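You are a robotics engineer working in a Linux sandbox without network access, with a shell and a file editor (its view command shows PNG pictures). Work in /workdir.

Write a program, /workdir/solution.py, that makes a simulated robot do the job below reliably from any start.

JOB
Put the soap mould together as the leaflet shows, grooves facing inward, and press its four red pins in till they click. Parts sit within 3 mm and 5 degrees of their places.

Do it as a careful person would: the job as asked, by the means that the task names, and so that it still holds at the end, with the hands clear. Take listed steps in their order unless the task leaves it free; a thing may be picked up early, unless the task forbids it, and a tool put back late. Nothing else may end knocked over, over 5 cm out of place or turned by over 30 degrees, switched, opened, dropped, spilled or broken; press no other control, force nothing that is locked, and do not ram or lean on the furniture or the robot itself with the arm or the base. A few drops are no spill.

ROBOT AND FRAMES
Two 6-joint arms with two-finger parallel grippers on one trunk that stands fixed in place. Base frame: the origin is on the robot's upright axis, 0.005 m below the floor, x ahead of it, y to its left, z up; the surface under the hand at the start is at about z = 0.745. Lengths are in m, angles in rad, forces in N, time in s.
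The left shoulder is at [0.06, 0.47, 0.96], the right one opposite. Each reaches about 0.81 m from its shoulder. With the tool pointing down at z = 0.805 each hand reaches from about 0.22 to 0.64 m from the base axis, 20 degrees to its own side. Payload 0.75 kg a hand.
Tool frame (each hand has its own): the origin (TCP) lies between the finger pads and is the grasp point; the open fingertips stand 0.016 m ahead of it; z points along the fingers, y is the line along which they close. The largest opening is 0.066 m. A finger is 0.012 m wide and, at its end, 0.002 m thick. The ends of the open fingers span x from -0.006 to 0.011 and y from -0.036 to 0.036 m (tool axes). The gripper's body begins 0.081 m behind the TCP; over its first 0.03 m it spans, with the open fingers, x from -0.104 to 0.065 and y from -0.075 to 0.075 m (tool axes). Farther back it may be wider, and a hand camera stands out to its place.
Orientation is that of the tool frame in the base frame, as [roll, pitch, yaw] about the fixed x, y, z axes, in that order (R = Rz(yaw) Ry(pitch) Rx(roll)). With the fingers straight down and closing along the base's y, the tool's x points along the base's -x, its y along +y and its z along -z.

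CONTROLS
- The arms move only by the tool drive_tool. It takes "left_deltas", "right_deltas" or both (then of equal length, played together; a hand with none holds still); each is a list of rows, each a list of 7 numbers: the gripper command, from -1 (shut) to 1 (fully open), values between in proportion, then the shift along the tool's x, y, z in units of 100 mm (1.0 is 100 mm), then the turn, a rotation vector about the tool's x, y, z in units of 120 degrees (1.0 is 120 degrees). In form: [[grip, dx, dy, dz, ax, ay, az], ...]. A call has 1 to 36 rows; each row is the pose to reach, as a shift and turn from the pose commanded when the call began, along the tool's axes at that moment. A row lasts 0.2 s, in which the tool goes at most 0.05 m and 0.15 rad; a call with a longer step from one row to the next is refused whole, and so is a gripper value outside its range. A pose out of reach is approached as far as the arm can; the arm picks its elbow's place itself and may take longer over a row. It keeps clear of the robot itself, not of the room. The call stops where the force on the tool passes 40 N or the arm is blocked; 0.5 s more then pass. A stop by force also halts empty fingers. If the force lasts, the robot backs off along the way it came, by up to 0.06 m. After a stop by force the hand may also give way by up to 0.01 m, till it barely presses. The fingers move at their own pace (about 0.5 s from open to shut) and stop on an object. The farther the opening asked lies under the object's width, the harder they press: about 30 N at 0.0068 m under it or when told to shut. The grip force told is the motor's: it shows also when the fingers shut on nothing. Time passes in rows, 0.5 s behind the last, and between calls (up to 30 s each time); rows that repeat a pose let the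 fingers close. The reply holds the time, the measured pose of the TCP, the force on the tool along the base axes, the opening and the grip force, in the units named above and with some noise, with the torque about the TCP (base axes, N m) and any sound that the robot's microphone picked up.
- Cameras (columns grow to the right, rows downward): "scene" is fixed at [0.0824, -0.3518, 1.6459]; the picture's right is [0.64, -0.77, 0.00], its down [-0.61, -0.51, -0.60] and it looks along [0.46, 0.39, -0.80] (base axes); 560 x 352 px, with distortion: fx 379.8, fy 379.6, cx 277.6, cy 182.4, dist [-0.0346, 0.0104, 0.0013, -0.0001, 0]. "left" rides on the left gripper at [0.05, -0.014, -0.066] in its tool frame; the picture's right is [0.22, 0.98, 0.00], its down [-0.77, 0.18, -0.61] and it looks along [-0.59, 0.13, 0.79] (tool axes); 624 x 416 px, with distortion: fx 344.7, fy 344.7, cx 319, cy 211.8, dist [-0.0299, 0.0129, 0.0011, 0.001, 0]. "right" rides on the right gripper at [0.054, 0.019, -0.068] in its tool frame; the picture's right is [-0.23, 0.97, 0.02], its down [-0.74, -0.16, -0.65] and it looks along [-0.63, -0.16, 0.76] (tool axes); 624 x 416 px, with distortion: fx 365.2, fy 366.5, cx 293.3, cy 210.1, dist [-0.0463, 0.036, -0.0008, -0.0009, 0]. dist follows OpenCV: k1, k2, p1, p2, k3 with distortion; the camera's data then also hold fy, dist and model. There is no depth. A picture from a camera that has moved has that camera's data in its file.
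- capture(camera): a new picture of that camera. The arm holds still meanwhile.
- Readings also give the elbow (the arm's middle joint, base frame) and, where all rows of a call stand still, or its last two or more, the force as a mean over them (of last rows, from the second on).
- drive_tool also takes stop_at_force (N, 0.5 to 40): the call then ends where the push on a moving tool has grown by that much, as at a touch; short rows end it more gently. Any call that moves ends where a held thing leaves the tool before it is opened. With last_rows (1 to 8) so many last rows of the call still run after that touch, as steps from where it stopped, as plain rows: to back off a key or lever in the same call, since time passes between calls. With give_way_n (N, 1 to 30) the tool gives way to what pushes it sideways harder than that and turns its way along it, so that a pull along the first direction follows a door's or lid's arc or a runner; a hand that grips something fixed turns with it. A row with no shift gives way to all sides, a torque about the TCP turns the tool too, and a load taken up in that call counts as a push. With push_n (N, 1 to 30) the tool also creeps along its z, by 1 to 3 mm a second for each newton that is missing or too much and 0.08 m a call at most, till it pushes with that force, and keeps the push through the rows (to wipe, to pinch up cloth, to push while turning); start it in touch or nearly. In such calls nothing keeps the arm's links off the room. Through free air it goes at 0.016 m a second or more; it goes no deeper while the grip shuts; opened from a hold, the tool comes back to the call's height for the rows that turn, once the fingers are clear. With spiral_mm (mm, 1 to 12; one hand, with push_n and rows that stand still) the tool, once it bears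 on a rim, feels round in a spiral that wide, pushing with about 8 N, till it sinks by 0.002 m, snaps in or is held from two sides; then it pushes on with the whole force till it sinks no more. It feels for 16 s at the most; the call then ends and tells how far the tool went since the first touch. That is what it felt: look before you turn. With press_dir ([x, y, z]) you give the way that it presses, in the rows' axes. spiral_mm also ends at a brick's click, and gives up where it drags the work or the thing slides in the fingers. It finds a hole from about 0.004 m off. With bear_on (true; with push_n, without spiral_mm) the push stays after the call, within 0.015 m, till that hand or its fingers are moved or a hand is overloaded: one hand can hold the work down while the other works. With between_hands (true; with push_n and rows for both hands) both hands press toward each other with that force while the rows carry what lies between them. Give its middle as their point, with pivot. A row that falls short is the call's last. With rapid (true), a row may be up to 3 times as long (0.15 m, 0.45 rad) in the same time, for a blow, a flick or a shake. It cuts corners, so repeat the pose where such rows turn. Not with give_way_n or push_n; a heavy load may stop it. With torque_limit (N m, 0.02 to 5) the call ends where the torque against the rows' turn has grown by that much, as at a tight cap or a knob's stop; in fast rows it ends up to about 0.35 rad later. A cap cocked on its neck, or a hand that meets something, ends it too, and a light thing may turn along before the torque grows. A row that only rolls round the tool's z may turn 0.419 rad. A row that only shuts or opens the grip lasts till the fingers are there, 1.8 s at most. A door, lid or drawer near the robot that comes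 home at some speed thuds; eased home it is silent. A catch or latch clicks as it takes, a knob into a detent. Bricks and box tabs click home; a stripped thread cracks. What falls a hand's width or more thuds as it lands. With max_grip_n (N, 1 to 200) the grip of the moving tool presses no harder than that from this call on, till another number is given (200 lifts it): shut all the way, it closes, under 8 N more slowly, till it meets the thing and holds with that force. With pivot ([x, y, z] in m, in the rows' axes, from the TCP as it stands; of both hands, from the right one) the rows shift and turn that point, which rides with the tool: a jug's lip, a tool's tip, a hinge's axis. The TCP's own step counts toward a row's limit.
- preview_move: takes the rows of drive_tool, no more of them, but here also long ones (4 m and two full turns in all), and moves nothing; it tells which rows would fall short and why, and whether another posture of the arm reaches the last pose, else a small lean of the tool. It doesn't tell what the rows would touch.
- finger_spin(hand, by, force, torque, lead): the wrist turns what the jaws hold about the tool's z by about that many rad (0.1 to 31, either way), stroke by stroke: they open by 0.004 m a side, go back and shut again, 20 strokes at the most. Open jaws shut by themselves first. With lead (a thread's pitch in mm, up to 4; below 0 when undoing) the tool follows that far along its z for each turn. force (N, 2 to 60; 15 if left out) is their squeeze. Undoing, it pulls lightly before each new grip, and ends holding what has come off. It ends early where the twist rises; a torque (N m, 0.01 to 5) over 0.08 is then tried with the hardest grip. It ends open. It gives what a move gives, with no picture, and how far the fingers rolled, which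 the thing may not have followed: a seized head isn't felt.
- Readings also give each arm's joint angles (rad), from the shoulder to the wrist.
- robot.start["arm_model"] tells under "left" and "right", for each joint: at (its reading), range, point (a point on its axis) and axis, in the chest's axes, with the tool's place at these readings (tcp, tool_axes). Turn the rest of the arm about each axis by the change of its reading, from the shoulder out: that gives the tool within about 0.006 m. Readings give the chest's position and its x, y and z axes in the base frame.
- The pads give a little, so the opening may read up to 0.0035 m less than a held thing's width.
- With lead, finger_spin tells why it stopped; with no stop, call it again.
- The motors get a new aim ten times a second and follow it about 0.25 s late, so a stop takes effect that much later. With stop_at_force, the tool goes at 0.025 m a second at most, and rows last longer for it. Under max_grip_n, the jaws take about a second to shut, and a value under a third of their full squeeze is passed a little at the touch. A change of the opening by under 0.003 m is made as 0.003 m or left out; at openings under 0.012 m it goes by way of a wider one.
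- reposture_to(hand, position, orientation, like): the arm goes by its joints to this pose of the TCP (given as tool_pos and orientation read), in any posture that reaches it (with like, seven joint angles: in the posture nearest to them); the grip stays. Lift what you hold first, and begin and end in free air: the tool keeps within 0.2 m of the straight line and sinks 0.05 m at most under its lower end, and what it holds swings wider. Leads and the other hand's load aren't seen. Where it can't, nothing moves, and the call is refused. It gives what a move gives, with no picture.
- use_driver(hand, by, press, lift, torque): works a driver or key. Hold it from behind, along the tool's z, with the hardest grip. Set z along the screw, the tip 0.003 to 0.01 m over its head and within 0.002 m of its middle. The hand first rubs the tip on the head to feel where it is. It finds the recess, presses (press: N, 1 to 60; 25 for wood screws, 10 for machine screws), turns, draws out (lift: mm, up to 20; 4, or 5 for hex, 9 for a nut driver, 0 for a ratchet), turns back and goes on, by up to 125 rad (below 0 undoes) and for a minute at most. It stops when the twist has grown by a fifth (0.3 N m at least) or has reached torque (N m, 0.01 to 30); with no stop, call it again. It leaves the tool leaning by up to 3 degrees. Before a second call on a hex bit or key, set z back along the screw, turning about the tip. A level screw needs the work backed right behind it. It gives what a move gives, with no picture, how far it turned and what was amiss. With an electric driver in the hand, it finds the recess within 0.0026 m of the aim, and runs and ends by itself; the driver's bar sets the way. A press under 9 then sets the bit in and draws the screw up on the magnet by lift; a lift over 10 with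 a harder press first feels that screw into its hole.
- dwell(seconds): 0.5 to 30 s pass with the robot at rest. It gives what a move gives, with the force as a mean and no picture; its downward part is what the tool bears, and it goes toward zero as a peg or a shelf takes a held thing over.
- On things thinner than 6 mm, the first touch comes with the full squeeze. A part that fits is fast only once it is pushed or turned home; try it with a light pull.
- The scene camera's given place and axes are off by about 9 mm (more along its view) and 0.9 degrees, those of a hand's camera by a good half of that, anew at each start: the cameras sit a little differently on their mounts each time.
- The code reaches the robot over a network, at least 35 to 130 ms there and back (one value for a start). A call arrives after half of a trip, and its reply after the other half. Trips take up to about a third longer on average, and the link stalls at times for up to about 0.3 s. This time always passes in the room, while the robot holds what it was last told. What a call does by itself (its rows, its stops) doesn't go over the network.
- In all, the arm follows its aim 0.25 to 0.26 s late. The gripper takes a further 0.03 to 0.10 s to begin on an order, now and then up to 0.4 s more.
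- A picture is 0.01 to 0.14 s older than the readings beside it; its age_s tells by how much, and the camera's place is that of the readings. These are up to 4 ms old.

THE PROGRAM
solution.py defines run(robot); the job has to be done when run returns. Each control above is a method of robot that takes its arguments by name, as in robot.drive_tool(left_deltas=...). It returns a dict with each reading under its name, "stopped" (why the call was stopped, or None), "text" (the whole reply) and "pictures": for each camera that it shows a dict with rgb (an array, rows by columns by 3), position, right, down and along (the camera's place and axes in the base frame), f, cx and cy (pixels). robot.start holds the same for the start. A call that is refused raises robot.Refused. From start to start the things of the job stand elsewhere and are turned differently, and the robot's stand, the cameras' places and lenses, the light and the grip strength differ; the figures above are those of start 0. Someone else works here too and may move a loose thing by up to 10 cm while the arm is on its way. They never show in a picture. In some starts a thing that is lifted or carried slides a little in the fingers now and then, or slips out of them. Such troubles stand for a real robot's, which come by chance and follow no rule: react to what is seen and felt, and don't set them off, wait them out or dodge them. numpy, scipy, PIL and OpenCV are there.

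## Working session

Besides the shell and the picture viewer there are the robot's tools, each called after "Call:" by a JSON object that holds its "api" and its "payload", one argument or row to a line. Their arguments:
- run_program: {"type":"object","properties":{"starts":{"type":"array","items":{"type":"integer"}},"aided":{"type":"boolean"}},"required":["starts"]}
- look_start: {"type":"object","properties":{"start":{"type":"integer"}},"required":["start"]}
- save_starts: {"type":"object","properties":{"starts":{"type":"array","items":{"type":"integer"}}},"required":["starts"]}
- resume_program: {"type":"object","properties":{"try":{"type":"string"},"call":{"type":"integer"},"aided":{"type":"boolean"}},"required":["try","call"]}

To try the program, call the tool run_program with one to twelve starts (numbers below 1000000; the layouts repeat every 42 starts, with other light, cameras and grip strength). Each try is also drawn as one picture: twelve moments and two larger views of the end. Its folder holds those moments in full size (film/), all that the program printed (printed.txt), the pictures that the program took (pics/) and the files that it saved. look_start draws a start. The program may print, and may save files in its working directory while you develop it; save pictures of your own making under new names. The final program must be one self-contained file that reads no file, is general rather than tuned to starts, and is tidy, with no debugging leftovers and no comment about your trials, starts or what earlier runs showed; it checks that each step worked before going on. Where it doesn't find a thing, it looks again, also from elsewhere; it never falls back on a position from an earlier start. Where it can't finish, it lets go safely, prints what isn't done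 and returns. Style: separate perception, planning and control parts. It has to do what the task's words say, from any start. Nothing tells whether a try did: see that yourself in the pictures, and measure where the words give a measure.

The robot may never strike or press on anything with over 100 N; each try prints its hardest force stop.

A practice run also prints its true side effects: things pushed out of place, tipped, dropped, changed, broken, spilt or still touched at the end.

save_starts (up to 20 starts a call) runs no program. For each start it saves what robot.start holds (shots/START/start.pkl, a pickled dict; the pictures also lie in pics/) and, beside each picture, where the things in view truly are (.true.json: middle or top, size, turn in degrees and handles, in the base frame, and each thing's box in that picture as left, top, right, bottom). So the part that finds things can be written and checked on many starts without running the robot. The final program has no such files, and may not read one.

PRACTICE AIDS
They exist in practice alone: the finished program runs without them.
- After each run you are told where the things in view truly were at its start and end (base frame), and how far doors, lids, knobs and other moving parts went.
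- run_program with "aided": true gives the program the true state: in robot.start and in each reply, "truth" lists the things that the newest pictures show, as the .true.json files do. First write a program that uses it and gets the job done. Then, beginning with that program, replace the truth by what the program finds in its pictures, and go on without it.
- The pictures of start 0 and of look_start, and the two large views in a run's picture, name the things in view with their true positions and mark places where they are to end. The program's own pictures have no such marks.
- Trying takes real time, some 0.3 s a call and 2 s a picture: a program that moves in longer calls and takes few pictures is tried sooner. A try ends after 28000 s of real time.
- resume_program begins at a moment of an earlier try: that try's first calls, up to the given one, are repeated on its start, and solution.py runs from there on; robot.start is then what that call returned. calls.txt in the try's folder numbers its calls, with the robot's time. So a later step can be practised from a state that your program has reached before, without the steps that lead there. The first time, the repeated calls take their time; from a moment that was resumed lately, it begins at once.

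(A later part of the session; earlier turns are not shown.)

Call:
{"api": "run_program", "payload": {
  "starts": [0,2,3,4,5,7,8,9,10,12,13,14],
  "aided": true
}}

```text
start 0: the program ran to its end; ended at 830 s after 915 calls; force stops 0; side effects: sm end0 is still touched; picture: runs/020_start0/film.png
truly, at the start (base frame, m): long mould wall middle [0.535, 0.209, 0.766], turned 4.0 degrees; short mould wall middle [0.575, 0.333, 0.766], turned -30.0 degrees; long mould wall middle [0.544, 0.25, 0.766], turned 1.0 degrees; short mould wall middle [0.667, 0.45, 0.766], turned -165.0 degrees; long divider middle [0.552, -0.195, 0.772], turned 165.0 degrees; long divider middle [0.544, -0.223, 0.772], turned 165.0 degrees; short divider middle [0.536, -0.251, 0.772], turned 165.0 degrees; short divider middle [0.529, -0.278, 0.772], turned 165.0 degrees; short divider middle [0.521, -0.306, 0.772], turned 165.0 degrees; short divider middle [0.514, -0.334, 0.772], turned 165.0 degrees; locking pin middle [0.361, 0.232, 0.752], turned -144.0 degrees; locking pin middle [0.392, -0.185, 0.752], turned 157.0 degrees; locking pin middle [0.387, -0.024, 0.752], turned 135.0 degrees; locking pin middle [0.393, -0.276, 0.752], turned -155.0 degrees; pin block middle [0.356, 0.028, 0.761], turned -96.0 degrees; mould base middle [0.535, 0.008, 0.756], turned -92.0 degrees
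truly, at the end (base frame, m): long mould wall middle [0.45, -0.012, 0.783], turned -95.0 degrees; short mould wall middle [0.419, -0.072, 0.958], turned 113.0 degrees; long mould wall middle [0.493, -0.072, 0.842], turned -31.0 degrees; short mould wall middle [0.598, -0.164, 0.859], turned -64.0 degrees; long divider middle [0.453, -0.193, 0.772], turned -162.0 degrees; long divider middle [0.48, -0.217, 0.772], turned -163.0 degrees; short divider middle [0.491, -0.245, 0.772], turned -162.0 degrees; short divider middle [0.499, -0.271, 0.772], turned -162.0 degrees; short divider middle [0.507, -0.297, 0.772], turned -162.0 degrees; short divider middle [0.516, -0.324, 0.772], turned -162.0 degrees; locking pin middle [0.361, 0.232, 0.752], turned -144.0 degrees; locking pin middle [0.392, -0.185, 0.752], turned 157.0 degrees; locking pin middle [0.387, -0.024, 0.752], turned 135.0 degrees; locking pin middle [0.394, -0.282, 0.752], turned -153.0 degrees; pin block middle [0.356, 0.028, 0.761], turned -96.0 degrees; mould base middle [0.534, -0.011, 0.756], turned -94.0 degrees
Setback: the short wall does not go in
Setback: the short wall cannot be made out in the right hand
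Setback: the mould is not to be found

start 2: the program ran to its end; ended at 871 s after 920 calls; force stops 0; side effects: sm pin0 is still touched; picture: runs/020_start2/film.png
truly, at the start (base frame, m): long mould wall middle [0.409, 0.272, 0.768], turned 8.0 degrees; short mould wall middle [0.324, 0.483, 0.768], turned -148.0 degrees; long mould wall middle [0.416, 0.333, 0.768], turned -1.0 degrees; short mould wall middle [0.246, 0.247, 0.768], turned -80.0 degrees; long divider middle [0.591, -0.102, 0.775], turned 1.0 degrees; long divider middle [0.591, -0.131, 0.775], turned -179.0 degrees; short divider middle [0.592, -0.161, 0.775], turned -179.0 degrees; short divider middle [0.593, -0.19, 0.775], turned -179.0 degrees; short divider middle [0.593, -0.22, 0.775], turned -180.0 degrees; short divider middle [0.594, -0.249, 0.775], turned -179.0 degrees; locking pin middle [0.376, -0.151, 0.754], turned -87.0 degrees; locking pin middle [0.245, 0.094, 0.754], turned -140.0 degrees; locking pin middle [0.412, -0.169, 0.754], turned 76.0 degrees; locking pin middle [0.383, 0.238, 0.754], turned 74.0 degrees; pin block middle [0.299, 0.044, 0.764], turned -76.0 degrees; mould base middle [0.459, 0.083, 0.758], turned -76.0 degrees
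truly, at the end (base frame, m): long mould wall middle [0.368, 0.05, 0.833], turned -77.0 degrees; short mould wall middle [0.476, -0.044, 0.841], turned 12.0 degrees; long mould wall middle [0.532, 0.086, 0.811], turned 103.0 degrees; short mould wall middle [0.424, 0.181, 0.803], turned -168.0 degrees; long divider middle [0.591, -0.102, 0.775], turned 1.0 degrees; long divider middle [0.591, -0.131, 0.775], turned -179.0 degrees; short divider middle [0.592, -0.161, 0.775], turned -179.0 degrees; short divider middle [0.593, -0.19, 0.775], turned -179.0 degrees; short divider middle [0.593, -0.22, 0.775], turned -180.0 degrees; short divider middle [0.594, -0.249, 0.775], turned -179.0 degrees; locking pin middle [0.396, -0.059, 0.872], turned 137.0 degrees; locking pin middle [0.245, 0.094, 0.754], turned -140.0 degrees; locking pin middle [0.413, -0.173, 0.755], turned -49.0 degrees; locking pin middle [0.383, 0.238, 0.754], turned 74.0 degrees; mould base middle [0.447, 0.063, 0.794], turned -77.0 degrees; pin block middle [0.299, 0.044, 0.764], turned -76.0 degrees
Setback: no way to put in a short wall
Setback: the pin does not go in
Setback: the mould is not to be found
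Setback: the mould is not to be found

start 3: the program ran to its end; ended at 925 s after 1146 calls; force stops 0; side effects: sm pin0 is still touched; picture: runs/020_start3/film.png
truly, at the start (base frame, m): long mould wall middle [0.557, 0.395, 0.766], turned 19.0 degrees; short mould wall middle [0.418, 0.311, 0.766], turned 14.0 degrees; long mould wall middle [0.521, 0.269, 0.766], turned 9.0 degrees; short mould wall middle [0.487, 0.466, 0.766], turned 6.0 degrees; long divider middle [0.563, -0.203, 0.772], turned -166.0 degrees; long divider middle [0.57, -0.231, 0.772], turned -166.0 degrees; short divider middle [0.577, -0.259, 0.772], turned -166.0 degrees; short divider middle [0.584, -0.288, 0.772], turned -166.0 degrees; short divider middle [0.591, -0.316, 0.772], turned -166.0 degrees; short divider middle [0.598, -0.344, 0.772], turned -166.0 degrees; locking pin middle [0.356, 0.192, 0.752], turned 93.0 degrees; locking pin middle [0.387, 0.224, 0.752], turned 53.0 degrees; locking pin middle [0.407, -0.258, 0.752], turned -147.0 degrees; locking pin middle [0.405, -0.089, 0.752], turned 94.0 degrees; pin block middle [0.363, -0.016, 0.761], turned -80.0 degrees; divider holder middle [0.581, -0.273, 0.754], turned -76.0 degrees
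truly, at the end (base frame, m): long mould wall middle [0.443, 0.014, 0.842], turned -80.0 degrees; short mould wall middle [0.544, -0.078, 0.8], turned 11.0 degrees; long mould wall middle [0.606, 0.047, 0.831], turned 100.0 degrees; short mould wall middle [0.505, 0.136, 0.879], turned -170.0 degrees; long divider middle [0.563, -0.203, 0.772], turned -166.0 degrees; long divider middle [0.57, -0.231, 0.772], turned -166.0 degrees; short divider middle [0.584, -0.288, 0.772], turned -166.0 degrees; short divider middle [0.591, -0.316, 0.772], turned -166.0 degrees; short divider middle [0.598, -0.344, 0.772], turned -166.0 degrees; locking pin middle [0.424, 0.116, 0.896], turned 78.0 degrees; locking pin middle [0.387, 0.224, 0.752], turned 53.0 degrees; locking pin middle [0.407, -0.258, 0.752], turned -147.0 degrees; locking pin middle [0.405, -0.089, 0.752], turned 94.0 degrees; mould base middle [0.522, 0.04, 0.809], turned -80.0 degrees; pin block middle [0.363, -0.016, 0.761], turned -80.0 degrees
Setback: the pin does not go in
Setback: the mould is not to be found
Setback: the mould is not to be found

start 4: the program ran to its end; ended at 492 s after 406 calls; force stops 0; side effects: none; picture: runs/020_start4/film.png
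truly, at the start (base frame, m): long mould wall middle [0.487, 0.187, 0.764], turned -14.0 degrees; short mould wall middle [0.556, 0.275, 0.764], turned -16.0 degrees; long mould wall middle [0.536, 0.244, 0.764], turned 165.0 degrees; short mould wall middle [0.526, 0.41, 0.764], turned 106.0 degrees; long divider middle [0.522, -0.264, 0.77], turned 2.0 degrees; long divider middle [0.523, -0.292, 0.77], turned -178.0 degrees; short divider middle [0.524, -0.32, 0.77], turned -178.0 degrees; short divider middle [0.525, -0.348, 0.77], turned -178.0 degrees; short divider middle [0.526, -0.376, 0.77], turned -178.0 degrees; short divider middle [0.527, -0.405, 0.77], turned -178.0 degrees; locking pin middle [0.378, 0.099, 0.751], turned -159.0 degrees; locking pin middle [0.319, -0.062, 0.751], turned 4.0 degrees; locking pin middle [0.301, -0.146, 0.751], turned -149.0 degrees; locking pin middle [0.348, -0.224, 0.751], turned -66.0 degrees; pin block middle [0.329, 0.031, 0.759], turned -94.0 degrees; divider holder middle [0.525, -0.334, 0.753], turned -88.0 degrees
truly, at the end (base frame, m): long mould wall middle [0.582, -0.03, 0.781], turned 82.0 degrees; short mould wall middle [0.556, 0.275, 0.764], turned -16.0 degrees; long mould wall middle [0.42, -0.005, 0.781], turned -99.0 degrees; short mould wall middle [0.517, 0.093, 0.781], turned 171.0 degrees; long divider middle [0.522, -0.264, 0.77], turned 2.0 degrees; long divider middle [0.523, -0.292, 0.77], turned -178.0 degrees; short divider middle [0.524, -0.32, 0.77], turned -178.0 degrees; short divider middle [0.525, -0.348, 0.77], turned -178.0 degrees; short divider middle [0.526, -0.376, 0.77], turned -178.0 degrees; short divider middle [0.527, -0.405, 0.77], turned -178.0 degrees; locking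 pin middle [0.378, 0.099, 0.751], turned -159.0 degrees; locking pin middle [0.319, -0.062, 0.751], turned 4.0 degrees; locking pin middle [0.301, -0.146, 0.751], turned -149.0 degrees; locking pin middle [0.348, -0.224, 0.751], turned -66.0 degrees; divider holder middle [0.525, -0.334, 0.753], turned -88.0 degrees
Setback: the right arm was stopped on its way
Setback: no way to put in a short wall
Setback: no way to put in a short wall
Setback: no way to put in a short wall

start 5: the program ran to its end; ended at 600 s after 323 calls; force stops 0; side effects: sm end0 is still touched; picture: runs/020_start5/film.png
truly, at the start (base frame, m): long mould wall middle [0.555, 0.402, 0.763], turned 161.0 degrees; short mould wall middle [0.631, 0.137, 0.763], turned 156.0 degrees; long mould wall middle [0.581, 0.212, 0.763], turned -3.0 degrees; short mould wall middle [0.64, 0.28, 0.763], turned 152.0 degrees; long divider middle [0.523, -0.255, 0.77], turned -45.0 degrees; long divider middle [0.502, -0.276, 0.77], turned 135.0 degrees; short divider middle [0.482, -0.297, 0.77], turned 135.0 degrees; short divider middle [0.461, -0.317, 0.77], turned 135.0 degrees; short divider middle [0.44, -0.338, 0.77], turned 135.0 degrees; short divider middle [0.419, -0.359, 0.77], turned -44.0 degrees; locking pin middle [0.301, -0.061, 0.749], turned 127.0 degrees; locking pin middle [0.399, 0.199, 0.749], turned -110.0 degrees; locking pin middle [0.303, -0.163, 0.75], turned 118.0 degrees; locking pin middle [0.309, -0.275, 0.75], turned -138.0 degrees; pin block middle [0.336, -0.039, 0.759], turned -100.0 degrees; divider holder middle [0.471, -0.307, 0.752], turned -135.0 degrees
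truly, at the end (base frame, m): long mould wall middle [0.555, 0.402, 0.763], turned 161.0 degrees; short mould wall middle [0.36, -0.074, 0.891], turned -178.0 degrees; long mould wall middle [0.587, -0.042, 0.781], turned 76.0 degrees; short mould wall middle [0.64, 0.28, 0.763], turned 152.0 degrees; long divider middle [0.523, -0.255, 0.77], turned -45.0 degrees; long divider middle [0.502, -0.276, 0.77], turned 135.0 degrees; short divider middle [0.482, -0.297, 0.77], turned 135.0 degrees; short divider middle [0.461, -0.317, 0.77], turned 135.0 degrees; short divider middle [0.44, -0.338, 0.77], turned 135.0 degrees; short divider middle [0.419, -0.359, 0.77], turned -44.0 degrees; locking pin middle [0.399, 0.199, 0.749], turned -110.0 degrees; locking pin middle [0.309, -0.275, 0.75], turned -138.0 degrees; pin block middle [0.336, -0.039, 0.759], turned -100.0 degrees; mould base middle [0.505, -0.021, 0.753], turned -104.0 degrees; divider holder middle [0.471, -0.307, 0.752], turned -135.0 degrees; soap mould leaflet middle [0.781, -0.168, 0.878], turned -103.0 degrees
Setback: no way to put in a long wall
Setback: no way to put in a long wall
Setback: the long wall cannot be made out in the right hand

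start 7: the program ran to its end; ended at 610 s after 723 calls; force stops 0; side effects: sm pin3 is still touched; picture: runs/020_start7/film.png
truly, at the start (base frame, m): long mould wall middle [0.485, 0.362, 0.77], turned -4.0 degrees; short mould wall middle [0.481, 0.254, 0.77], turned 14.0 degrees; long mould wall middle [0.485, 0.308, 0.77], turned 3.0 degrees; short mould wall middle [0.561, 0.524, 0.77], turned 76.0 degrees; long divider middle [0.536, -0.181, 0.776], turned 143.0 degrees; long divider middle [0.518, -0.205, 0.776], turned 143.0 degrees; short divider middle [0.5, -0.228, 0.776], turned 143.0 degrees; short divider middle [0.482, -0.252, 0.776], turned 143.0 degrees; short divider middle [0.465, -0.275, 0.776], turned 143.0 degrees; short divider middle [0.447, -0.299, 0.776], turned 143.0 degrees; locking pin middle [0.311, 0.294, 0.756], turned -72.0 degrees; locking pin middle [0.313, 0.195, 0.756], turned -162.0 degrees; locking pin middle [0.326, -0.039, 0.756], turned -70.0 degrees; locking pin middle [0.369, -0.183, 0.756], turned -138.0 degrees; pin block middle [0.313, 0.059, 0.765], turned -91.0 degrees; divider holder middle [0.491, -0.24, 0.758], turned -127.0 degrees
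truly, at the end (base frame, m): long mould wall middle [0.543, 0.032, 0.817], turned 84.0 degrees; short mould wall middle [0.454, -0.069, 0.87], turned -9.0 degrees; long mould wall middle [0.388, 0.059, 0.881], turned -96.0 degrees; short mould wall middle [0.478, 0.161, 0.831], turned 170.0 degrees; long divider middle [0.536, -0.181, 0.776], turned 143.0 degrees; long divider middle [0.518, -0.205, 0.776], turned 143.0 degrees; short divider middle [0.5, -0.228, 0.776], turned 143.0 degrees; short divider middle [0.482, -0.252, 0.776], turned 143.0 degrees; short divider middle [0.465, -0.275, 0.776], turned 143.0 degrees; short divider middle [0.447, -0.299, 0.776], turned 143.0 degrees; locking pin middle [0.311, 0.294, 0.756], turned -72.0 degrees; locking pin middle [0.313, 0.195, 0.756], turned -163.0 degrees; locking pin middle [0.326, -0.039, 0.756], turned -70.0 degrees; locking pin middle [0.38, -0.055, 0.913], turned 159.0 degrees; mould base middle [0.454, 0.043, 0.823], turned -96.0 degrees; pin block middle [0.313, 0.059, 0.765], turned -91.0 degrees
Setback: the pin does not go in
Setback: the mould is not to be found
Setback: the mould is not to be found

start 8: the program ran to its end; ended at 820 s after 929 calls; force stops 0; side effects: sm pin2 is still touched; picture: runs/020_start8/film.png
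truly, at the start (base frame, m): long mould wall middle [0.451, 0.496, 0.757], turned 178.0 degrees; short mould wall middle [0.45, 0.304, 0.757], turned 14.0 degrees; long mould wall middle [0.4, 0.351, 0.757], turned 13.0 degrees; short mould wall middle [0.514, 0.438, 0.757], turned 12.0 degrees; long divider middle [0.565, -0.198, 0.763], turned 147.0 degrees; long divider middle [0.55, -0.221, 0.763], turned 147.0 degrees; short divider middle [0.535, -0.245, 0.763], turned 147.0 degrees; short divider middle [0.52, -0.268, 0.763], turned 147.0 degrees; short divider middle [0.504, -0.291, 0.763], turned 147.0 degrees; short divider middle [0.489, -0.315, 0.763], turned 147.0 degrees; locking pin middle [0.427, -0.09, 0.744], turned -118.0 degrees; locking pin middle [0.351, -0.245, 0.744], turned 68.0 degrees; locking pin middle [0.364, -0.185, 0.744], turned -67.0 degrees; mould base middle [0.461, 0.075, 0.748], turned -89.0 degrees; pin block middle [0.29, 0.064, 0.753], turned -87.0 degrees; divider holder middle [0.527, -0.256, 0.746], turned -123.0 degrees
truly, at the end (base frame, m): long mould wall middle [0.364, 0.066, 0.852], turned -93.0 degrees; short mould wall middle [0.445, 0.169, 0.81], turned 175.0 degrees; long mould wall middle [0.515, 0.052, 0.8], turned 87.0 degrees; short mould wall middle [0.434, -0.051, 0.844], turned -5.0 degrees; long divider middle [0.565, -0.198, 0.763], turned 147.0 degrees; long divider middle [0.55, -0.221, 0.763], turned 147.0 degrees; short divider middle [0.535, -0.245, 0.763], turned 147.0 degrees; short divider middle [0.52, -0.268, 0.763], turned 147.0 degrees; short divider middle [0.504, -0.291, 0.763], turned 147.0 degrees; short divider middle [0.489, -0.315, 0.763], turned 147.0 degrees; locking pin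 middle [0.427, -0.09, 0.744], turned -118.0 degrees; locking pin middle [0.351, -0.245, 0.744], turned 68.0 degrees; locking pin middle [0.364, -0.043, 0.887], turned 168.0 degrees; locking pin middle [0.284, 0.213, 0.744], turned 170.0 degrees; mould base middle [0.43, 0.055, 0.801], turned -92.0 degrees; pin block middle [0.29, 0.064, 0.753], turned -87.0 degrees
Setback: the pin does not go in
Setback: the mould is not to be found
Setback: the mould is not to be found

start 9: the program ran to its end; ended at 901 s after 997 calls; force stops 0; side effects: sm pin3 is still touched; sm end0 does not stay where it was left; picture: runs/020_start9/film.png
truly, at the start (base frame, m): long mould wall middle [0.493, 0.2, 0.769], turned -2.0 degrees; short mould wall middle [0.421, 0.311, 0.769], turned 2.0 degrees; long mould wall middle [0.489, 0.236, 0.769], turned -3.0 degrees; short mould wall middle [0.608, 0.439, 0.769], turned -113.0 degrees; long divider middle [0.516, -0.257, 0.775], turned -164.0 degrees; long divider middle [0.524, -0.284, 0.775], turned -164.0 degrees; short divider middle [0.531, -0.311, 0.775], turned 15.0 degrees; short divider middle [0.539, -0.338, 0.775], turned -164.0 degrees; short divider middle [0.546, -0.365, 0.775], turned -164.0 degrees; short divider middle [0.554, -0.392, 0.775], turned 16.0 degrees; locking pin middle [0.313, 0.02, 0.756], turned 136.0 degrees; locking pin middle [0.321, 0.179, 0.756], turned 105.0 degrees; locking pin middle [0.369, 0.084, 0.756], turned 165.0 degrees; locking pin middle [0.333, -0.133, 0.756], turned -76.0 degrees; pin block middle [0.347, -0.02, 0.765], turned -88.0 degrees; mould base middle [0.534, -0.02, 0.76], turned -100.0 degrees
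truly, at the end (base frame, m): long mould wall middle [0.464, -0.01, 0.816], turned -95.0 degrees; short mould wall middle [0.554, 0.091, 0.793], turned 175.0 degrees; long mould wall middle [0.624, -0.025, 0.814], turned 85.0 degrees; short mould wall middle [0.534, -0.125, 0.841], turned -5.0 degrees; long divider middle [0.516, -0.257, 0.775], turned -164.0 degrees; long divider middle [0.524, -0.284, 0.775], turned -164.0 degrees; short divider middle [0.531, -0.311, 0.775], turned 15.0 degrees; short divider middle [0.539, -0.338, 0.775], turned -164.0 degrees; short divider middle [0.546, -0.365, 0.775], turned -164.0 degrees; short divider middle [0.554, -0.392, 0.775], turned 16.0 degrees; locking pin middle [0.313, 0.02, 0.756], turned 136.0 degrees; locking pin middle [0.321, 0.179, 0.756], turned 105.0 degrees; locking pin middle [0.369, 0.084, 0.756], turned 165.0 degrees; locking pin middle [0.453, -0.116, 0.854], turned -83.0 degrees; mould base middle [0.544, -0.023, 0.788], turned -95.0 degrees; pin block middle [0.347, -0.02, 0.765], turned -88.0 degrees
Setback: the right arm cannot reach that far
Setback: the pin does not go in
Setback: the mould is not to be found

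start 10: the program ran to its end; ended at 543 s after 599 calls; force stops 0; side effects: sm pin3 is still touched; picture: runs/020_start10/film.png
truly, at the start (base frame, m): long mould wall middle [0.418, 0.32, 0.771], turned 5.0 degrees; short mould wall middle [0.35, 0.467, 0.771], turned -177.0 degrees; long mould wall middle [0.364, 0.582, 0.771], turned 0.0 degrees; short mould wall middle [0.456, 0.412, 0.771], turned 36.0 degrees; long divider middle [0.474, -0.067, 0.778], turned -165.0 degrees; long divider middle [0.482, -0.096, 0.778], turned -165.0 degrees; short divider middle [0.489, -0.124, 0.778], turned -165.0 degrees; short divider middle [0.496, -0.152, 0.778], turned -165.0 degrees; short divider middle [0.504, -0.18, 0.778], turned -165.0 degrees; short divider middle [0.511, -0.208, 0.778], turned 15.0 degrees; locking pin middle [0.238, 0.296, 0.757], turned 56.0 degrees; locking pin middle [0.284, 0.202, 0.757], turned 142.0 degrees; locking pin middle [0.284, 0.26, 0.757], turned 68.0 degrees; locking pin middle [0.269, 0.362, 0.757], turned 167.0 degrees; divider holder middle [0.493, -0.138, 0.76], turned -75.0 degrees; pin block middle [0.287, 0.1, 0.766], turned -80.0 degrees
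truly, at the end (base frame, m): long mould wall middle [0.368, 0.115, 0.789], turned -80.0 degrees; short mould wall middle [0.47, 0.015, 0.789], turned 10.0 degrees; long mould wall middle [0.532, 0.143, 0.789], turned 100.0 degrees; short mould wall middle [0.43, 0.243, 0.789], turned -170.0 degrees; long divider middle [0.474, -0.067, 0.778], turned -165.0 degrees; long divider middle [0.482, -0.096, 0.778], turned -165.0 degrees; short divider middle [0.489, -0.124, 0.778], turned -165.0 degrees; short divider middle [0.496, -0.152, 0.778], turned -165.0 degrees; short divider middle [0.504, -0.18, 0.778], turned -165.0 degrees; short divider middle [0.511, -0.208, 0.778], turned 15.0 degrees; locking pin middle [0.238, 0.296, 0.757], turned 56.0 degrees; locking pin middle [0.284, 0.202, 0.757], turned 142.0 degrees; locking pin middle [0.284, 0.26, 0.757], turned 68.0 degrees; locking pin middle [0.347, 0.229, 0.796], turned 28.0 degrees; pin block middle [0.287, 0.1, 0.766], turned -80.0 degrees; mould base middle [0.45, 0.13, 0.761], turned -80.0 degrees
k
    self.advance()
    ~~~~~~~~~~~~^^
  File "solution.py", line 2382, in advance
    Fitting(skills, arm, route.index).perform()
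    ~~~~~~~~~~~~~~~~~~~~~~~~~~~~~~~~~~~~~~~~~^^
  File "solution.py", line 2273, in perform
    self.click_in()
    ~~~~~~~~~~~~~^^
  File "solution.py", line 2251, in click_in
    note(" press", force, self.driver.push[self.arm], self.height() / MM, np.array(self.driver.reading[f"{self.arm.side}_ft_force"]))  #DBG
                                                      ^^^^^^^^^^^
AttributeError: 'Fitting' object has no attribute 'height'. Did you mean: 'heights'?

start 12: the program ran to its end; ended at 586 s after 592 calls; force stops 0; side effects: sm pin1 is still touched; picture: runs/020_start12/film.png
truly, at the start (base frame, m): long mould wall middle [0.5, 0.268, 0.76], turned -6.0 degrees; short mould wall middle [0.569, 0.393, 0.76], turned 166.0 degrees; long mould wall middle [0.501, 0.207, 0.76], turned -1.0 degrees; short mould wall middle [0.58, 0.308, 0.76], turned -12.0 degrees; long divider middle [0.372, -0.251, 0.766], turned 176.0 degrees; long divider middle [0.37, -0.279, 0.766], turned 176.0 degrees; short divider middle [0.368, -0.307, 0.766], turned 176.0 degrees; short divider middle [0.366, -0.335, 0.766], turned 176.0 degrees; short divider middle [0.364, -0.363, 0.766], turned 176.0 degrees; short divider middle [0.362, -0.391, 0.766], turned 176.0 degrees; locking pin middle [0.209, -0.046, 0.747], turned -24.0 degrees; locking pin middle [0.456, 0.16, 0.747], turned 140.0 degrees; locking pin middle [0.252, -0.126, 0.746], turned -113.0 degrees; locking pin middle [0.237, -0.192, 0.747], turned -42.0 degrees; pin block middle [0.269, 0.026, 0.755], turned -95.0 degrees; mould base middle [0.428, -0.024, 0.75], turned -103.0 degrees
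truly, at the end (base frame, m): long mould wall middle [0.515, -0.025, 0.777], turned 81.0 degrees; short mould wall middle [0.453, 0.097, 0.777], turned 171.0 degrees; long mould wall middle [0.356, 0.0, 0.777], turned -99.0 degrees; short mould wall middle [0.417, -0.122, 0.777], turned -9.0 degrees; long divider middle [0.372, -0.251, 0.766], turned 176.0 degrees; long divider middle [0.37, -0.279, 0.766], turned 176.0 degrees; short divider middle [0.368, -0.307, 0.766], turned 176.0 degrees; short divider middle [0.366, -0.335, 0.766], turned 176.0 degrees; short divider middle [0.364, -0.363, 0.766], turned 176.0 degrees; short divider middle [0.362, -0.391, 0.766], turned 176.0 degrees; locking pin middle [0.209, -0.046, 0.747], turned -24.0 degrees; locking pin middle [0.496, -0.134, 0.792], turned 155.0 degrees; locking pin middle [0.252, -0.126, 0.746], turned -113.0 degrees; soap mould leaflet middle [0.651, -0.097, 0.878], turned -103.0 degrees; mould base middle [0.435, -0.013, 0.75], turned -99.0 degrees; pin block middle [0.269, 0.026, 0.755], turned -95.0 degrees
k
    self.advance()
    ~~~~~~~~~~~~^^
  File "solution.py", line 2382, in advance
    Fitting(skills, arm, route.index).perform()
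    ~~~~~~~~~~~~~~~~~~~~~~~~~~~~~~~~~~~~~~~~~^^
  File "solution.py", line 2273, in perform
    self.click_in()
    ~~~~~~~~~~~~~^^
  File "solution.py", line 2251, in click_in
    note(" press", force, self.driver.push[self.arm], self.height() / MM, np.array(self.driver.reading[f"{self.arm.side}_ft_force"]))  #DBG
                                                      ^^^^^^^^^^^
AttributeError: 'Fitting' object has no attribute 'height'. Did you mean: 'heights'?

start 13: the program ran to its end; ended at 756 s after 872 calls; force stops 0; side effects: sm end1 is still touched; picture: runs/020_start13/film.png
truly, at the start (base frame, m): long mould wall middle [0.548, 0.304, 0.762], turned -2.0 degrees; short mould wall middle [0.53, 0.254, 0.762], turned -1.0 degrees; long mould wall middle [0.536, 0.196, 0.762], turned 0.0 degrees; short mould wall middle [0.489, 0.395, 0.762], turned 154.0 degrees; long divider middle [0.46, -0.259, 0.768], turned -168.0 degrees; long divider middle [0.466, -0.288, 0.768], turned -168.0 degrees; short divider middle [0.472, -0.317, 0.768], turned -168.0 degrees; short divider middle [0.478, -0.346, 0.768], turned -168.0 degrees; short divider middle [0.484, -0.375, 0.768], turned -168.0 degrees; short divider middle [0.49, -0.405, 0.768], turned -168.0 degrees; locking pin middle [0.361, 0.203, 0.747], turned -152.0 degrees; locking pin middle [0.363, -0.191, 0.747], turned 142.0 degrees; locking pin middle [0.335, 0.116, 0.747], turned 118.0 degrees; locking pin middle [0.311, -0.031, 0.747], turned 154.0 degrees; pin block middle [0.35, 0.012, 0.757], turned -92.0 degrees; mould base middle [0.535, -0.006, 0.751], turned -101.0 degrees
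truly, at the end (base frame, m): long mould wall middle [0.645, 0.007, 0.779], turned 84.0 degrees; short mould wall middle [0.53, 0.254, 0.762], turned -1.0 degrees; long mould wall middle [0.477, -0.011, 0.784], turned -96.0 degrees; short mould wall middle [0.536, -0.107, 0.849], turned -9.0 degrees; long divider middle [0.46, -0.259, 0.768], turned -168.0 degrees; long divider middle [0.466, -0.288, 0.768], turned -168.0 degrees; short divider middle [0.472, -0.317, 0.768], turned -168.0 degrees; short divider middle [0.478, -0.346, 0.768], turned -168.0 degrees; short divider middle [0.484, -0.375, 0.768], turned -168.0 degrees; short divider middle [0.49, -0.405, 0.768], turned -168.0 degrees; locking pin middle [0.361, 0.203, 0.747], turned -152.0 degrees; locking pin middle [0.363, -0.191, 0.747], turned 142.0 degrees; locking pin middle [0.335, 0.116, 0.747], turned 118.0 degrees; locking pin middle [0.311, -0.031, 0.747], turned 154.0 degrees; mould base middle [0.536, -0.006, 0.751], turned -101.0 degrees; pin block middle [0.35, 0.012, 0.757], turned -92.0 degrees
Setback: the long wall does not go down
Setback: the short wall does not go in
Setback: the mould is not where it was
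Setback: the mould is not where it was

start 14: the program ran to its end; ended at 1494 s after 1668 calls; force stops 76, the hardest at 49 N; side effects: sm pin1 is still touched; picture: runs/020_start14/film.png
truly, at the start (base frame, m): long mould wall middle [0.494, 0.453, 0.762], turned -178.0 degrees; short mould wall middle [0.487, 0.509, 0.762], turned 1.0 degrees; long mould wall middle [0.532, 0.34, 0.762], turned 7.0 degrees; short mould wall middle [0.436, 0.41, 0.762], turned -175.0 degrees; long divider middle [0.614, -0.111, 0.768], turned 156.0 degrees; long divider middle [0.602, -0.138, 0.768], turned 156.0 degrees; short divider middle [0.59, -0.165, 0.768], turned 156.0 degrees; short divider middle [0.579, -0.191, 0.768], turned 156.0 degrees; short divider middle [0.567, -0.218, 0.768], turned 156.0 degrees; short divider middle [0.555, -0.244, 0.768], turned 156.0 degrees; locking pin middle [0.324, -0.043, 0.748], turned 143.0 degrees; locking pin middle [0.417, -0.19, 0.748], turned -103.0 degrees; locking pin middle [0.353, 0.329, 0.748], turned 159.0 degrees; locking pin middle [0.363, 0.234, 0.748], turned 68.0 degrees; pin block middle [0.355, 0.092, 0.757], turned -88.0 degrees; mould base middle [0.52, 0.099, 0.752], turned -88.0 degrees
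truly, at the end (base frame, m): long mould wall middle [0.425, 0.065, 0.843], turned -90.0 degrees; short mould wall middle [0.507, 0.176, 0.805], turned 178.0 degrees; long mould wall middle [0.589, 0.06, 0.808], turned 90.0 degrees; short mould wall middle [0.507, -0.051, 0.847], turned -2.0 degrees; long divider middle [0.613, -0.116, 0.768], turned 158.0 degrees; long divider middle [0.601, -0.14, 0.768], turned 157.0 degrees; short divider middle [0.59, -0.167, 0.768], turned 157.0 degrees; short divider middle [0.579, -0.194, 0.768], turned 157.0 degrees; short divider middle [0.568, -0.22, 0.768], turned 157.0 degrees; short divider middle [0.557, -0.247, 0.768], turned 157.0 degrees; locking pin middle [0.324, -0.043, 0.748], turned 143.0 degrees; locking pin middle [0.429, -0.045, 0.884], turned 179.0 degrees; locking pin middle [0.353, 0.329, 0.748], turned 159.0 degrees; locking pin middle [0.361, 0.235, 0.748], turned 138.0 degrees; mould base middle [0.501, 0.058, 0.799], turned -90.0 degrees; pin block middle [0.356, 0.1, 0.757], turned -88.0 degrees
Setback: the short wall does not go in
Setback: the pin does not go in
Setback: the mould is not to be found
Setback: the mould is not to be found
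```

```bash
cd /workdir; for s in 0 2 3 4 5 7 8 9 10 12 13 14; do echo "== $s: $(grep -h "THROUGH\|SETBACK" runs/020_start$s/notes.txt | sed -e "s/^ *\([0-9]*\) *[0-9.]* /\1 /; s/THROUGH //; s/ attempt /a/; s/, '[a-z ]*')//; s/long wall/LW/; s/short wall/SW/; s/ (/@/; s/\.[0-9]*a/ a/" | tr '\n' ';')"; done; grep -h "PLACED" runs/020_start*/notes.txt | cut -c13-100; grep -h "END" runs/020_start*/notes.txt; grep -h TEXT runs/020_start*/notes.txt | cut -c13-200 | sed 's/[0-9.-]\+/N/g' | sort | uniq -c | sort -rn | head
```

```text
== 0: 259 LW 0@3 a3;332 LW 1@3 a1;394 SW 1@41 a0;415 SW 1@20 a0;457 SW 1@3 a1;540 SW 0@41 a0;608 SW 0@20 a1;899 SETBACK the SW does not go in;911 SETBACK the SW cannot be made out in the right hand;915 SETBACK the mould is not to be found;
== 2: 170 LW 0@3 a2;225 LW 1@3 a0;269 SW 1@41 a0;286 SW 1@20 a0;309 SW 1@3 a0;321 SETBACK no way to put in a SW;430 SW 0@41 a0;443 SW 0@20 a0;452 SW 0@3 a0;522 pin 3@51 a0;591 pin 3@30 a1;910 SETBACK the pin does not go in;915 SETBACK the mould is not to be found;920 SETBACK the mould is not to be found;
== 3: 238 LW 0@3 a2;284 LW 1@3 a0;354 SW 1@41 a0;484 SW 1@20 a2;534 SW 1@3 a1;661 SW 0@41 a1;675 SW 0@20 a0;750 SW 0@3 a4;801 pin 2@51 a0;835 pin 2@30 a1;1136 SETBACK the pin does not go in;1141 SETBACK the mould is not to be found;1146 SETBACK the mould is not to be found;
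== 4: 103 SETBACK the right arm was stopped on its way;133 LW 0@3 a0;196 LW 1@3 a0;274 SW 1@41 a0;314 SW 1@20 a0;335 SW 1@3 a0;346 SETBACK no way to put in a SW;376 SETBACK no way to put in a SW;406 SETBACK no way to put in a SW;
== 5: 167 LW 0@3 a0;177 SETBACK no way to put in a LW;237 SETBACK no way to put in a LW;323 SETBACK the LW cannot be made out in the right hand;
== 7: 106 LW 0@3 a0;161 LW 1@3 a0;213 SW 1@41 a0;222 SW 1@20 a0;232 SW 1@3 a0;288 SW 0@41 a0;311 SW 0@20 a0;329 SW 0@3 a0;389 pin 3@51 a0;405 pin 3@30 a0;713 SETBACK the pin does not go in;718 SETBACK the mould is not to be found;723 SETBACK the mould is not to be found;
== 8: 112 LW 0@3 a0;171 LW 1@3 a0;215 SW 1@41 a0;303 SW 1@20 a2;313 SW 1@3 a0;425 SW 0@41 a1;453 SW 0@20 a0;489 SW 0@3 a1;530 pin 3@51 a0;604 pin 3@30 a1;919 SETBACK the pin does not go in;924 SETBACK the mould is not to be found;929 SETBACK the mould is not to be found;
== 9: 149 LW 0@3 a1;215 LW 1@3 a0;265 SW 1@41 a0;279 SW 1@20 a0;306 SW 1@3 a1;386 SW 0@41 a0;558 SW 0@20 a3;605 SW 0@3 a1;643 SETBACK the right arm cannot reach that far;666 pin 3@51 a0;694 pin 3@30 a0;992 SETBACK the pin does not go in;997 SETBACK the mould is not to be found;
== 10: 118 LW 0@3 a0;219 LW 1@3 a2;270 SW 1@41 a0;289 SW 1@20 a0;303 SW 1@3 a0;352 SW 0@41 a0;390 SW 0@20 a0;444 SW 0@3 a2;504 pin 2@51 a0;537 pin 2@30 a0;598 pin 2@9 a1;
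== 12: 121 LW 0@3 a0;167 LW 1@3 a0;212 SW 1@41 a0;226 SW 1@20 a0;234 SW 1@3 a0;298 SW 0@41 a0;307 SW 0@20 a0;367 SW 0@3 a2;437 pin 1@51 a0;464 pin 1@30 a0;591 pin 1@9 a4;
== 13: 157 LW 0@3 a1;215 LW 1@3 a0;236 SETBACK the LW does not go down;295 LW 1@3 a2;360 SW 1@41 a0;838 SETBACK the SW does not go in;863 SETBACK the mould is not where it was;872 SETBACK the mould is not where it was;
== 14: 155 LW 0@3 a0;231 LW 1@3 a1;292 SW 1@41 a0;314 SW 1@20 a0;376 SW 1@3 a3;440 SW 0@41 a0;499 SW 0@20 a1;858 SETBACK the SW does not go in;933 SW 0@41 a0;1155 SW 0@20 a4;1196 SW 0@3 a1;1253 pin 3@51 a0;1326 pin 3@30 a1;1658 SETBACK the pin does not go in;1663 SETBACK the mould is not to be found;1668 SETBACK the mould is not to be found;
PLACED long wall 0 0.656 [-0.6 -0.7 -0.1 -0.6 -0.2 0.0 -0.6 -0.4 -0.0]
PLACED long wall 1 0.653 [0.6 -0.5 0.3 0.6 0.2 0.6 0.6 -0.5 0.4]
PLACED short wall 1 0.720 [0.1 -0.1 0.1 0.1 -0.8 -0.2 0.2 0.9 -0.1]
PLACED long wall 0 0.710 [0.2 -0.0 0.1 0.2 0.1 0.2 0.2 0.1 0.1]
PLACED long wall 1 0.662 [0.6 -0.1 0.5 0.6 -0.1 0.5 0.6 0.1 0.5]
PLACED short wall 1 0.748 [-0.4 -0.6 0.2 -0.4 -0.5 0.4 -0.4 0.3 0.3]
PLACED short wall 0 0.696 [0.4 -1.4 0.4 0.4 -1.9 0.3 0.4 -1.8 0.3]
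PLACED long wall 0 0.640 [0.2 -0.6 -0.7 0.2 0.2 -0.0 0.1 -0.6 -0.3]
PLACED long wall 1 0.636 [-0.4 -0.2 -0.4 -0.4 -0.6 0.3 -0.5 -0.5 -0.0]
PLACED short wall 1 0.724 [0.1 -1.4 0.0 0.1 -1.4 -0.1 0.1 0.1 -0.0]
PLACED short wall 0 0.672 [0.6 -0.2 0.1 0.6 -1.0 -0.6 0.8 -0.3 -0.2]
PLACED long wall 0 0.574 [2.0 0.0 -0.1 2.0 -0.2 -0.4 2.0 -0.6 -0.3]
PLACED long wall 1 0.613 [0.3 0.2 0.5 0.3 -0.1 0.4 0.4 0.0 0.5]
PLACED long wall 0 0.701 [0.6 -1.6 0.1 0.6 -0.8 0.1 0.6 -1.1 0.1]
PLACED long wall 1 0.710 [0.3 -0.2 0.1 0.3 0.3 0.3 0.3 -0.8 0.2]
PLACED short wall 1 0.706 [-0.3 -0.3 0.0 -0.3 0.1 0.3 -0.3 0.1 0.1]
PLACED short wall 0 0.631 [-1.0 0.4 0.9 -1.0 -0.2 0.5 -0.9 1.1 0.7]
PLACED long wall 0 0.641 [0.9 0.0 0.0 0.9 -0.5 0.0 0.9 -0.1 0.0]
PLACED long wall 1 0.677 [0.5 -0.8 0.5 0.5 0.0 0.3 0.6 -0.3 0.4]
PLACED short wall 1 0.716 [-0.4 -0.7 0.0 -0.4 0.2 0.5 -0.5 -0.1 0.3]
PLACED short wall 0 0.706 [0.0 0.3 0.4 0.0 0.1 -0.0 0.1 1.6 0.2]
PLACED long wall 0 0.704 [-0.5 0.4 0.3 -0.5 0.3 0.1 -0.4 0.1 0.2]
PLACED long wall 1 0.706 [0.6 0.0 0.3 0.6 -0.1 0.5 0.6 0.1 0.4]
PLACED short wall 1 0.741 [-0.9 -0.5 -0.2 -0.9 -0.6 0.3 -1.0 -0.7 0.0]
PLACED short wall 0 0.716 [0.8 0.2 -0.1 0.8 -0.7 -0.5 0.9 -0.4 -0.3]
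PLACED long wall 0 0.614 [-0.1 -1.3 -0.6 -0.1 -1.8 0.3 -0.2 -1.9 -0.1]
PLACED long wall 1 0.707 [-0.4 -1.5 -0.1 -0.4 -1.4 -0.6 -0.4 -1.3 -0.4]
PLACED short wall 1 0.700 [-0.2 0.1 -0.0 -0.2 0.1 0.1 -0.3 0.4 0.1]
PLACED long wall 0 0.566 [-0.1 -0.1 0.1 -0.1 0.6 0.5 -0.2 -0.1 0.3]
PLACED long wall 0 0.665 [0.1 0.7 0.2 0.1 0.6 -0.2 0.2 0.2 0.0]
PLACED long wall 1 0.643 [0.9 -1.0 0.4 0.9 0.4 0.8 0.8 -0.5 0.6]
PLACED short wall 1 0.746 [-0.4 0.1 0.6 -0.4 -0.3 0.9 -0.5 0.1 0.8]
PLACED short wall 0 0.696 [-0.5 0.3 1.5 -0.5 -0.0 0.7 -0.3 -1.4 1.1]
PLACED long wall 0 0.663 [-0.8 0.4 0.1 -0.8 0.0 -0.2 -0.8 -0.2 -0.0]
PLACED long wall 1 0.698 [-0.8 -0.6 -0.2 -0.8 -0.8 -0.4 -0.8 -0.7 -0.3]
PLACED short wall 1 0.729 [-0.4 -0.2 0.6 -0.4 -0.6 0.1 -0.3 0.0 0.3]
PLACED short wall 0 0.664 [0.4 -0.2 0.2 0.4 -0.3 0.1 0.4 0.2 0.1]
PLACED long wall 0 0.663 [-0.7 -0.0 -0.6 -0.7 -0.5 -0.3 -0.7 -0.5 -0.4]
PLACED long wall 1 0.642 [-0.3 -1.2 0.3 -0.3 -0.3 0.3 -0.3 -0.4 0.3]
PLACED short wall 1 0.754 [0.1 -0.6 0.0 0.1 -0.4 0.3 0.1 -1.0 0.1]
PLACED short wall 0 0.667 [0.2 -0.5 -0.2 0.2 -0.4 -0.4 0.3 -0.7 -0.3]
 915  830.0 END cpu 89.539 real 1446.213
 599  542.8 END cpu 61.859 real 967.793
 592  585.8 END cpu 63.693 real 975.766
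 872  756.1 END cpu 69.462 real 1367.929
1668 1493.8 END cpu 143.782 real 2950.350
 920  870.4 END cpu 100.447 real 1567.166
1146  925.4 END cpu 98.265 real 1647.338
 406  492.1 END cpu 60.615 real 706.703
 323  599.7 END cpu 154.158 real 790.558
 723  610.3 END cpu 58.845 real 1279.844
 929  820.0 END cpu 62.046 real 1527.132
 997  901.0 END cpu 76.986 real 1853.512
    644 TEXT None ['stops so far: N, the hardest at N N']
    187 TEXT None ['stops so far: N']
     36 TEXT stopped in row N (left hand): the force on the tool passed its limit at N N (the readings are from after the stop); the commanded pose is now the measured one ['stops so far: N, the
     31 TEXT stopped in row N (left hand): the force on the tool passed its limit at N N (the readings are from after the stop); the commanded pose is now the measured one ['left hand out of reac
      9 TEXT stopped in row N (left hand): the force on the tool passed its limit at N N (the readings are from after the stop); the commanded pose is now the measured one ['stops so far: N, the 
      7 TEXT None ['left hand out of reach, approached as far as the arm can: row N (row N: joint N at its end (N is at the shoulder); short by N m and N rad)', 'stops so far: N, the hardes
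      6 TEXT None ['left hand out of reach, approached as far as the arm can: row N (row N: joint N at its end (N is at the shoulder); short by N m and N rad)', 'stops so far: N, the hard
      3 TEXT None ['left hand out of reach, approached as far as the arm can: row N (row N: joint N at its end (N is at the shoulder); short by N m and N rad)', 'stops so far: N, the harde
      1 TEXT stopped in row N (right hand): the arm was blocked; the commanded pose is now the measured one ['stops so far: N', 'stopped in row N (right hand): the arm was blocked; the commanded p
```

```bash
cd /workdir && cat > tools/n.sh <<'EOF'
#!/bin/bash
# n.sh run from to [pattern]
awk -v a=$2 -v b=$3 '$1>=a && $1<=b' runs/$1/notes.txt | grep -E "${4:- AT |CAUGHT|THROUGH|feel|SETBACK|press|TEXT}" | sed -E 's/^ *([0-9]+) +[0-9.]+ +/\1 /; s/([0-9]\.[0-9]{2})[0-9]/\1/g' | cut -c1-${W:-170}
EOF
chmod +x tools/n.sh; tools/n.sh 020_start7 350 470; cat dev/tr.py
```

```text
352 AT 4.00 [0.2 0.3 0.7 0.2 0.3 0.6 0.3 -2.1 0.6] push 2.89
370 AT 53.03 [4.6 -0.8 70.6 2.7 0.4 70.6] push -6.25
373 AT 53.03 [0.6 1.1 64.2 0.5 1.1 64.2] push -0.91
380 AT 53.03 [-0.2 0.0 55.4 -1.4 -0.1 55.4] push -0.43
386 AT 53.03 [-0.1 0.1 56.0 -0.1 -1.0 55.9] push -0.31
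389 AT 53.03 [-1.0 -0.6 50.0 -1.0 -0.3 50.0] push -0.97
389 THROUGH pin 3 (51.7, 'short wall') attempt 0
398 AT 30.97 [-1.2 -0.2 34.6 -0.2 0.0 34.6] push -0.15
402 AT 30.97 [0.0 -0.2 32.9 0.7 -0.4 32.8] push 0.44
405 AT 30.97 [0.1 -0.4 28.2 0.6 -1.0 28.2] push -0.88
405 THROUGH pin 3 (30.20000000000003, 'long wall') attempt 0
410 AT 10.15 [1.2 0.3 27.2 1.6 -0.4 27.2] push 3.69
417 AT 10.15 [0.4 4.8 24.8 -0.3 2.0 24.7] push 10.69
424 AT 10.15 [0.8 5.9 24.7 -0.1 1.7 24.6] push 12.19
431 AT 10.15 [0.8 5.3 24.6 -0.4 2.1 24.5] push 11.06
434 AT 10.15 [1.0 5.3 24.5 -0.1 2.1 24.5] push 5.87
437 AT 10.15 [1.2 4.6 24.4 0.4 2.5 24.3] push 6.28
443 AT 10.15 [1.4 4.4 24.3 0.8 1.8 24.3] push 4.62
450 AT 10.15 [1.3 4.4 22.8 0.7 2.1 22.8] push 9.89
457 AT 10.15 [1.2 4.4 21.2 0.3 1.9 21.2] push 8.81
464 AT 10.15 [1.2 4.5 21.2 0.3 1.8 21.1] push 7.91
467 AT 10.15 [1.2 4.7 21.2 0.2 1.7 21.1] push 8.41
470 AT 10.15 [1.1 3.4 20.9 1.1 2.0 20.9] push -4.82
"""tr.py run from to name : true places in the base's frame, changes only"""
from load import *
d,a,b,name=sys.argv[1],int(sys.argv[2]),int(sys.argv[3]),sys.argv[4]
seen=set();B=None
for c,n,kw,r in records(d):
    T=r.get('truth') or []
    for t in T:
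        if t['name']=='mould base':B=shift(*t['centre'][:2],t['foot_top_z'][0])@turn('z',((t['yaw']%180)-180)*DEG);bt=t
    for t in T:
        k=(t['name'],tuple(t['centre']),t['yaw'],tuple(t['foot_top_z']))
        if k in seen:continue
        seen.add(k)
        if a<=c<=b and (name in t['name'] or t['name']=='mould base') and B is not None:
            p=apply(inverse(B),t['centre'])/MM
            if (abs(p[0])<150 and abs(p[1])<120 and p[2]<110) or 'any' in sys.argv:print(c,t['name'],p.round(1),'yaw',t['yaw'],'z',((np.array(t['foot_top_z'])-B[2,3])/MM).round(),{k:v for k,v in t.items() if k not in('name','centre','yaw','foot_top_z','size','box','boxes')} if 'more' in sys.argv else '')
```

```bash
cd /workdir && tools/n.sh 020_start7 389 430 "settle|shift|turn| AT "
```

```text
389 AT 53.03 [-1.0 -0.6 50.0 -1.0 -0.3 50.0] push -0.97
389 settle [-1.5 1.5 0.0 -1.2 1.5 0.0] -0.97
389 shift [4.9 -1.8 8.6] [0.1 0.1 0.0 0.1 0.6 0.0]
390 settle [-0.2 1.3 -0.3 0.1 1.8 -0.3] -4.12
390 shift [-3.4 1.1 3.3] [-0.5 0.1 -0.1 -0.0 0.5 -0.0]
391 settle [-0.5 0.3 -0.5 -0.2 1.0 -0.5] -6.53
391 shift [-1.5 -4.1 -11.6] [-1.2 0.2 0.0 -0.2 -0.3 0.0]
392 shift [2.4 -3.7 -7.9] [-0.8 0.3 -0.0 -0.0 -0.5 -0.0]
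393 shift [0.9 0.5 -2.2] [-0.0 0.2 0.0 0.2 -0.3 0.0]
394 shift [0.3 1.1 -4.9] [0.3 -0.0 -0.1 0.3 -0.4 -0.0]
395 shift [0.3 0.4 -3.5] [0.7 0.3 0.0 0.4 -0.4 0.0]
398 AT 30.97 [-1.2 -0.2 34.6 -0.2 0.0 34.6] push -0.15
398 settle [-0.5 1.1 -1.1 -0.0 0.2 -1.1] -0.15
398 settle [-0.5 1.1 -1.1 -0.0 0.2 -1.1] -0.15
398 shift [-2.5 1.7 4.1] [-0.8 0.3 -0.8 0.0 -0.4 -0.1]
399 settle [-0.3 0.5 -1.3 0.1 -0.3 -1.3] -2.00
399 shift [0.3 -0.2 -4.5] [-0.5 0.5 0.1 0.0 -0.4 0.0]
400 settle [-0.5 0.1 0.6 -0.1 -0.5 0.6] 0.44
402 AT 30.97 [0.0 -0.2 32.9 0.7 -0.4 32.8] push 0.44
402 settle [-0.2 -0.1 0.6 -0.2 -0.8 0.6] 0.44
402 shift [-0.1 0.6 -4.7] [-0.5 0.2 -0.0 -0.1 -0.5 -0.0]
405 AT 30.97 [0.1 -0.4 28.2 0.6 -1.0 28.2] push -0.88
405 settle [-0.5 -2.2 -0.0 -0.9 -2.9 0.0] -0.88
405 shift [0.8 1.5 -0.2] [-0.4 0.2 0.1 -0.3 -0.5 0.0]
406 settle [-0.6 -1.5 1.0 -1.0 -2.2 1.0] -0.42
406 shift [1.1 0.8 0.8] [-0.5 0.2 0.1 -0.3 -0.3 0.0]
407 settle [-0.5 -0.7 0.8 -0.9 -1.4 0.8] -0.43
407 shift [3.2 0.2 -3.5] [-0.6 0.2 -0.1 -0.3 -0.3 -0.0]
410 AT 10.15 [1.2 0.3 27.2 1.6 -0.4 27.2] push 3.69
410 settle [0.6 -1.1 -14.5 -0.0 -1.7 -14.5] 3.69
410 settle [0.6 -1.1 -14.5 -0.0 -1.7 -14.5] 3.69
410 shift [-1.5 2.4 -11.7] [0.3 0.0 -0.0 -0.1 -0.1 -0.0]
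411 settle [3.5 0.7 -12.1 1.9 0.6 -12.1] 10.52
411 shift [-3.6 -3.3 -3.5] [0.2 0.5 -0.1 -0.2 -0.6 -0.0]
412 settle [3.8 1.4 -12.1 1.8 0.4 -12.1] 10.17
412 turn [-2.7 2.1 -10.9 8.3 3.1 -28.6] 1
413 settle [3.7 1.2 -12.0 1.8 0.6 -12.0] 9.24
413 turn [-0.1 -17.4 35.5 -27.7 -28.6 12.2] 1
414 settle [3.9 1.6 -11.8 1.5 1.4 -11.7] 8.61
414 shift [-1.2 -0.3 -2.5] [-0.5 -0.0 0.4 -0.3 -0.1 0.1]
415 settle [4.3 1.9 -11.5 1.8 1.8 -11.4] 10.69
417 AT 10.15 [0.4 4.8 24.8 -0.3 2.0 24.7] push 10.69
417 settle [4.7 0.8 -12.1 1.8 0.8 -12.1] 10.69
417 settle [4.7 0.8 -12.1 1.8 0.8 -12.1] 10.69
417 turn [-1.0 6.3 -19.5 11.2 9.7 -8.1] 2
418 settle [4.7 0.7 -12.1 2.0 0.7 -12.0] 10.61
418 turn [-0.9 -15.8 30.1 -20.3 -25.0 4.5] 1
419 settle [4.6 0.9 -12.0 1.9 1.1 -11.9] 9.43
419 shift [0.2 -0.8 -2.7] [0.2 -0.0 0.7 -0.3 -0.1 0.1]
420 settle [4.7 0.9 -11.9 1.9 1.2 -11.8] 11.26
420 turn [11.3 15.7 -22.7 -3.6 39.3 12.7] 1
421 settle [5.4 1.0 -12.0 1.5 0.9 -11.9] 10.43
421 shift [-0.4 -0.6 -2.7] [0.3 -0.0 0.7 -0.8 -0.2 0.1]
422 settle [5.9 1.3 -12.2 1.5 1.0 -12.0] 12.19
424 AT 10.15 [0.8 5.9 24.7 -0.1 1.7 24.6] push 12.19
424 settle [5.9 0.7 -12.1 1.6 0.5 -12.0] 12.19
424 settle [5.9 0.7 -12.1 1.6 0.5 -12.0] 12.19
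424 turn [-5.5 -18.1 16.0 -2.4 -24.0 -20.7] 1
425 settle [5.8 1.0 -12.1 1.8 0.9 -12.0] 9.86
425 turn [-1.5 8.0 -19.6 16.3 11.0 -5.8] 1
426 settle [5.3 0.7 -12.0 1.9 1.0 -11.9] 11.06
426 turn [1.2 -13.7 29.1 -22.2 -23.1 8.8] 1
427 settle [5.2 0.8 -11.9 1.9 1.1 -11.8] 9.39
427 shift [-0.3 -0.4 -2.7] [0.1 0.1 0.7 -0.5 0.0 0.1]
428 settle [5.0 0.9 -11.9 1.8 1.2 -11.8] 9.73
428 turn [-3.6 1.9 -20.1 21.1 12.2 -13.1] 1
429 settle [5.1 0.8 -11.9 1.9 1.1 -11.8] 11.06
```

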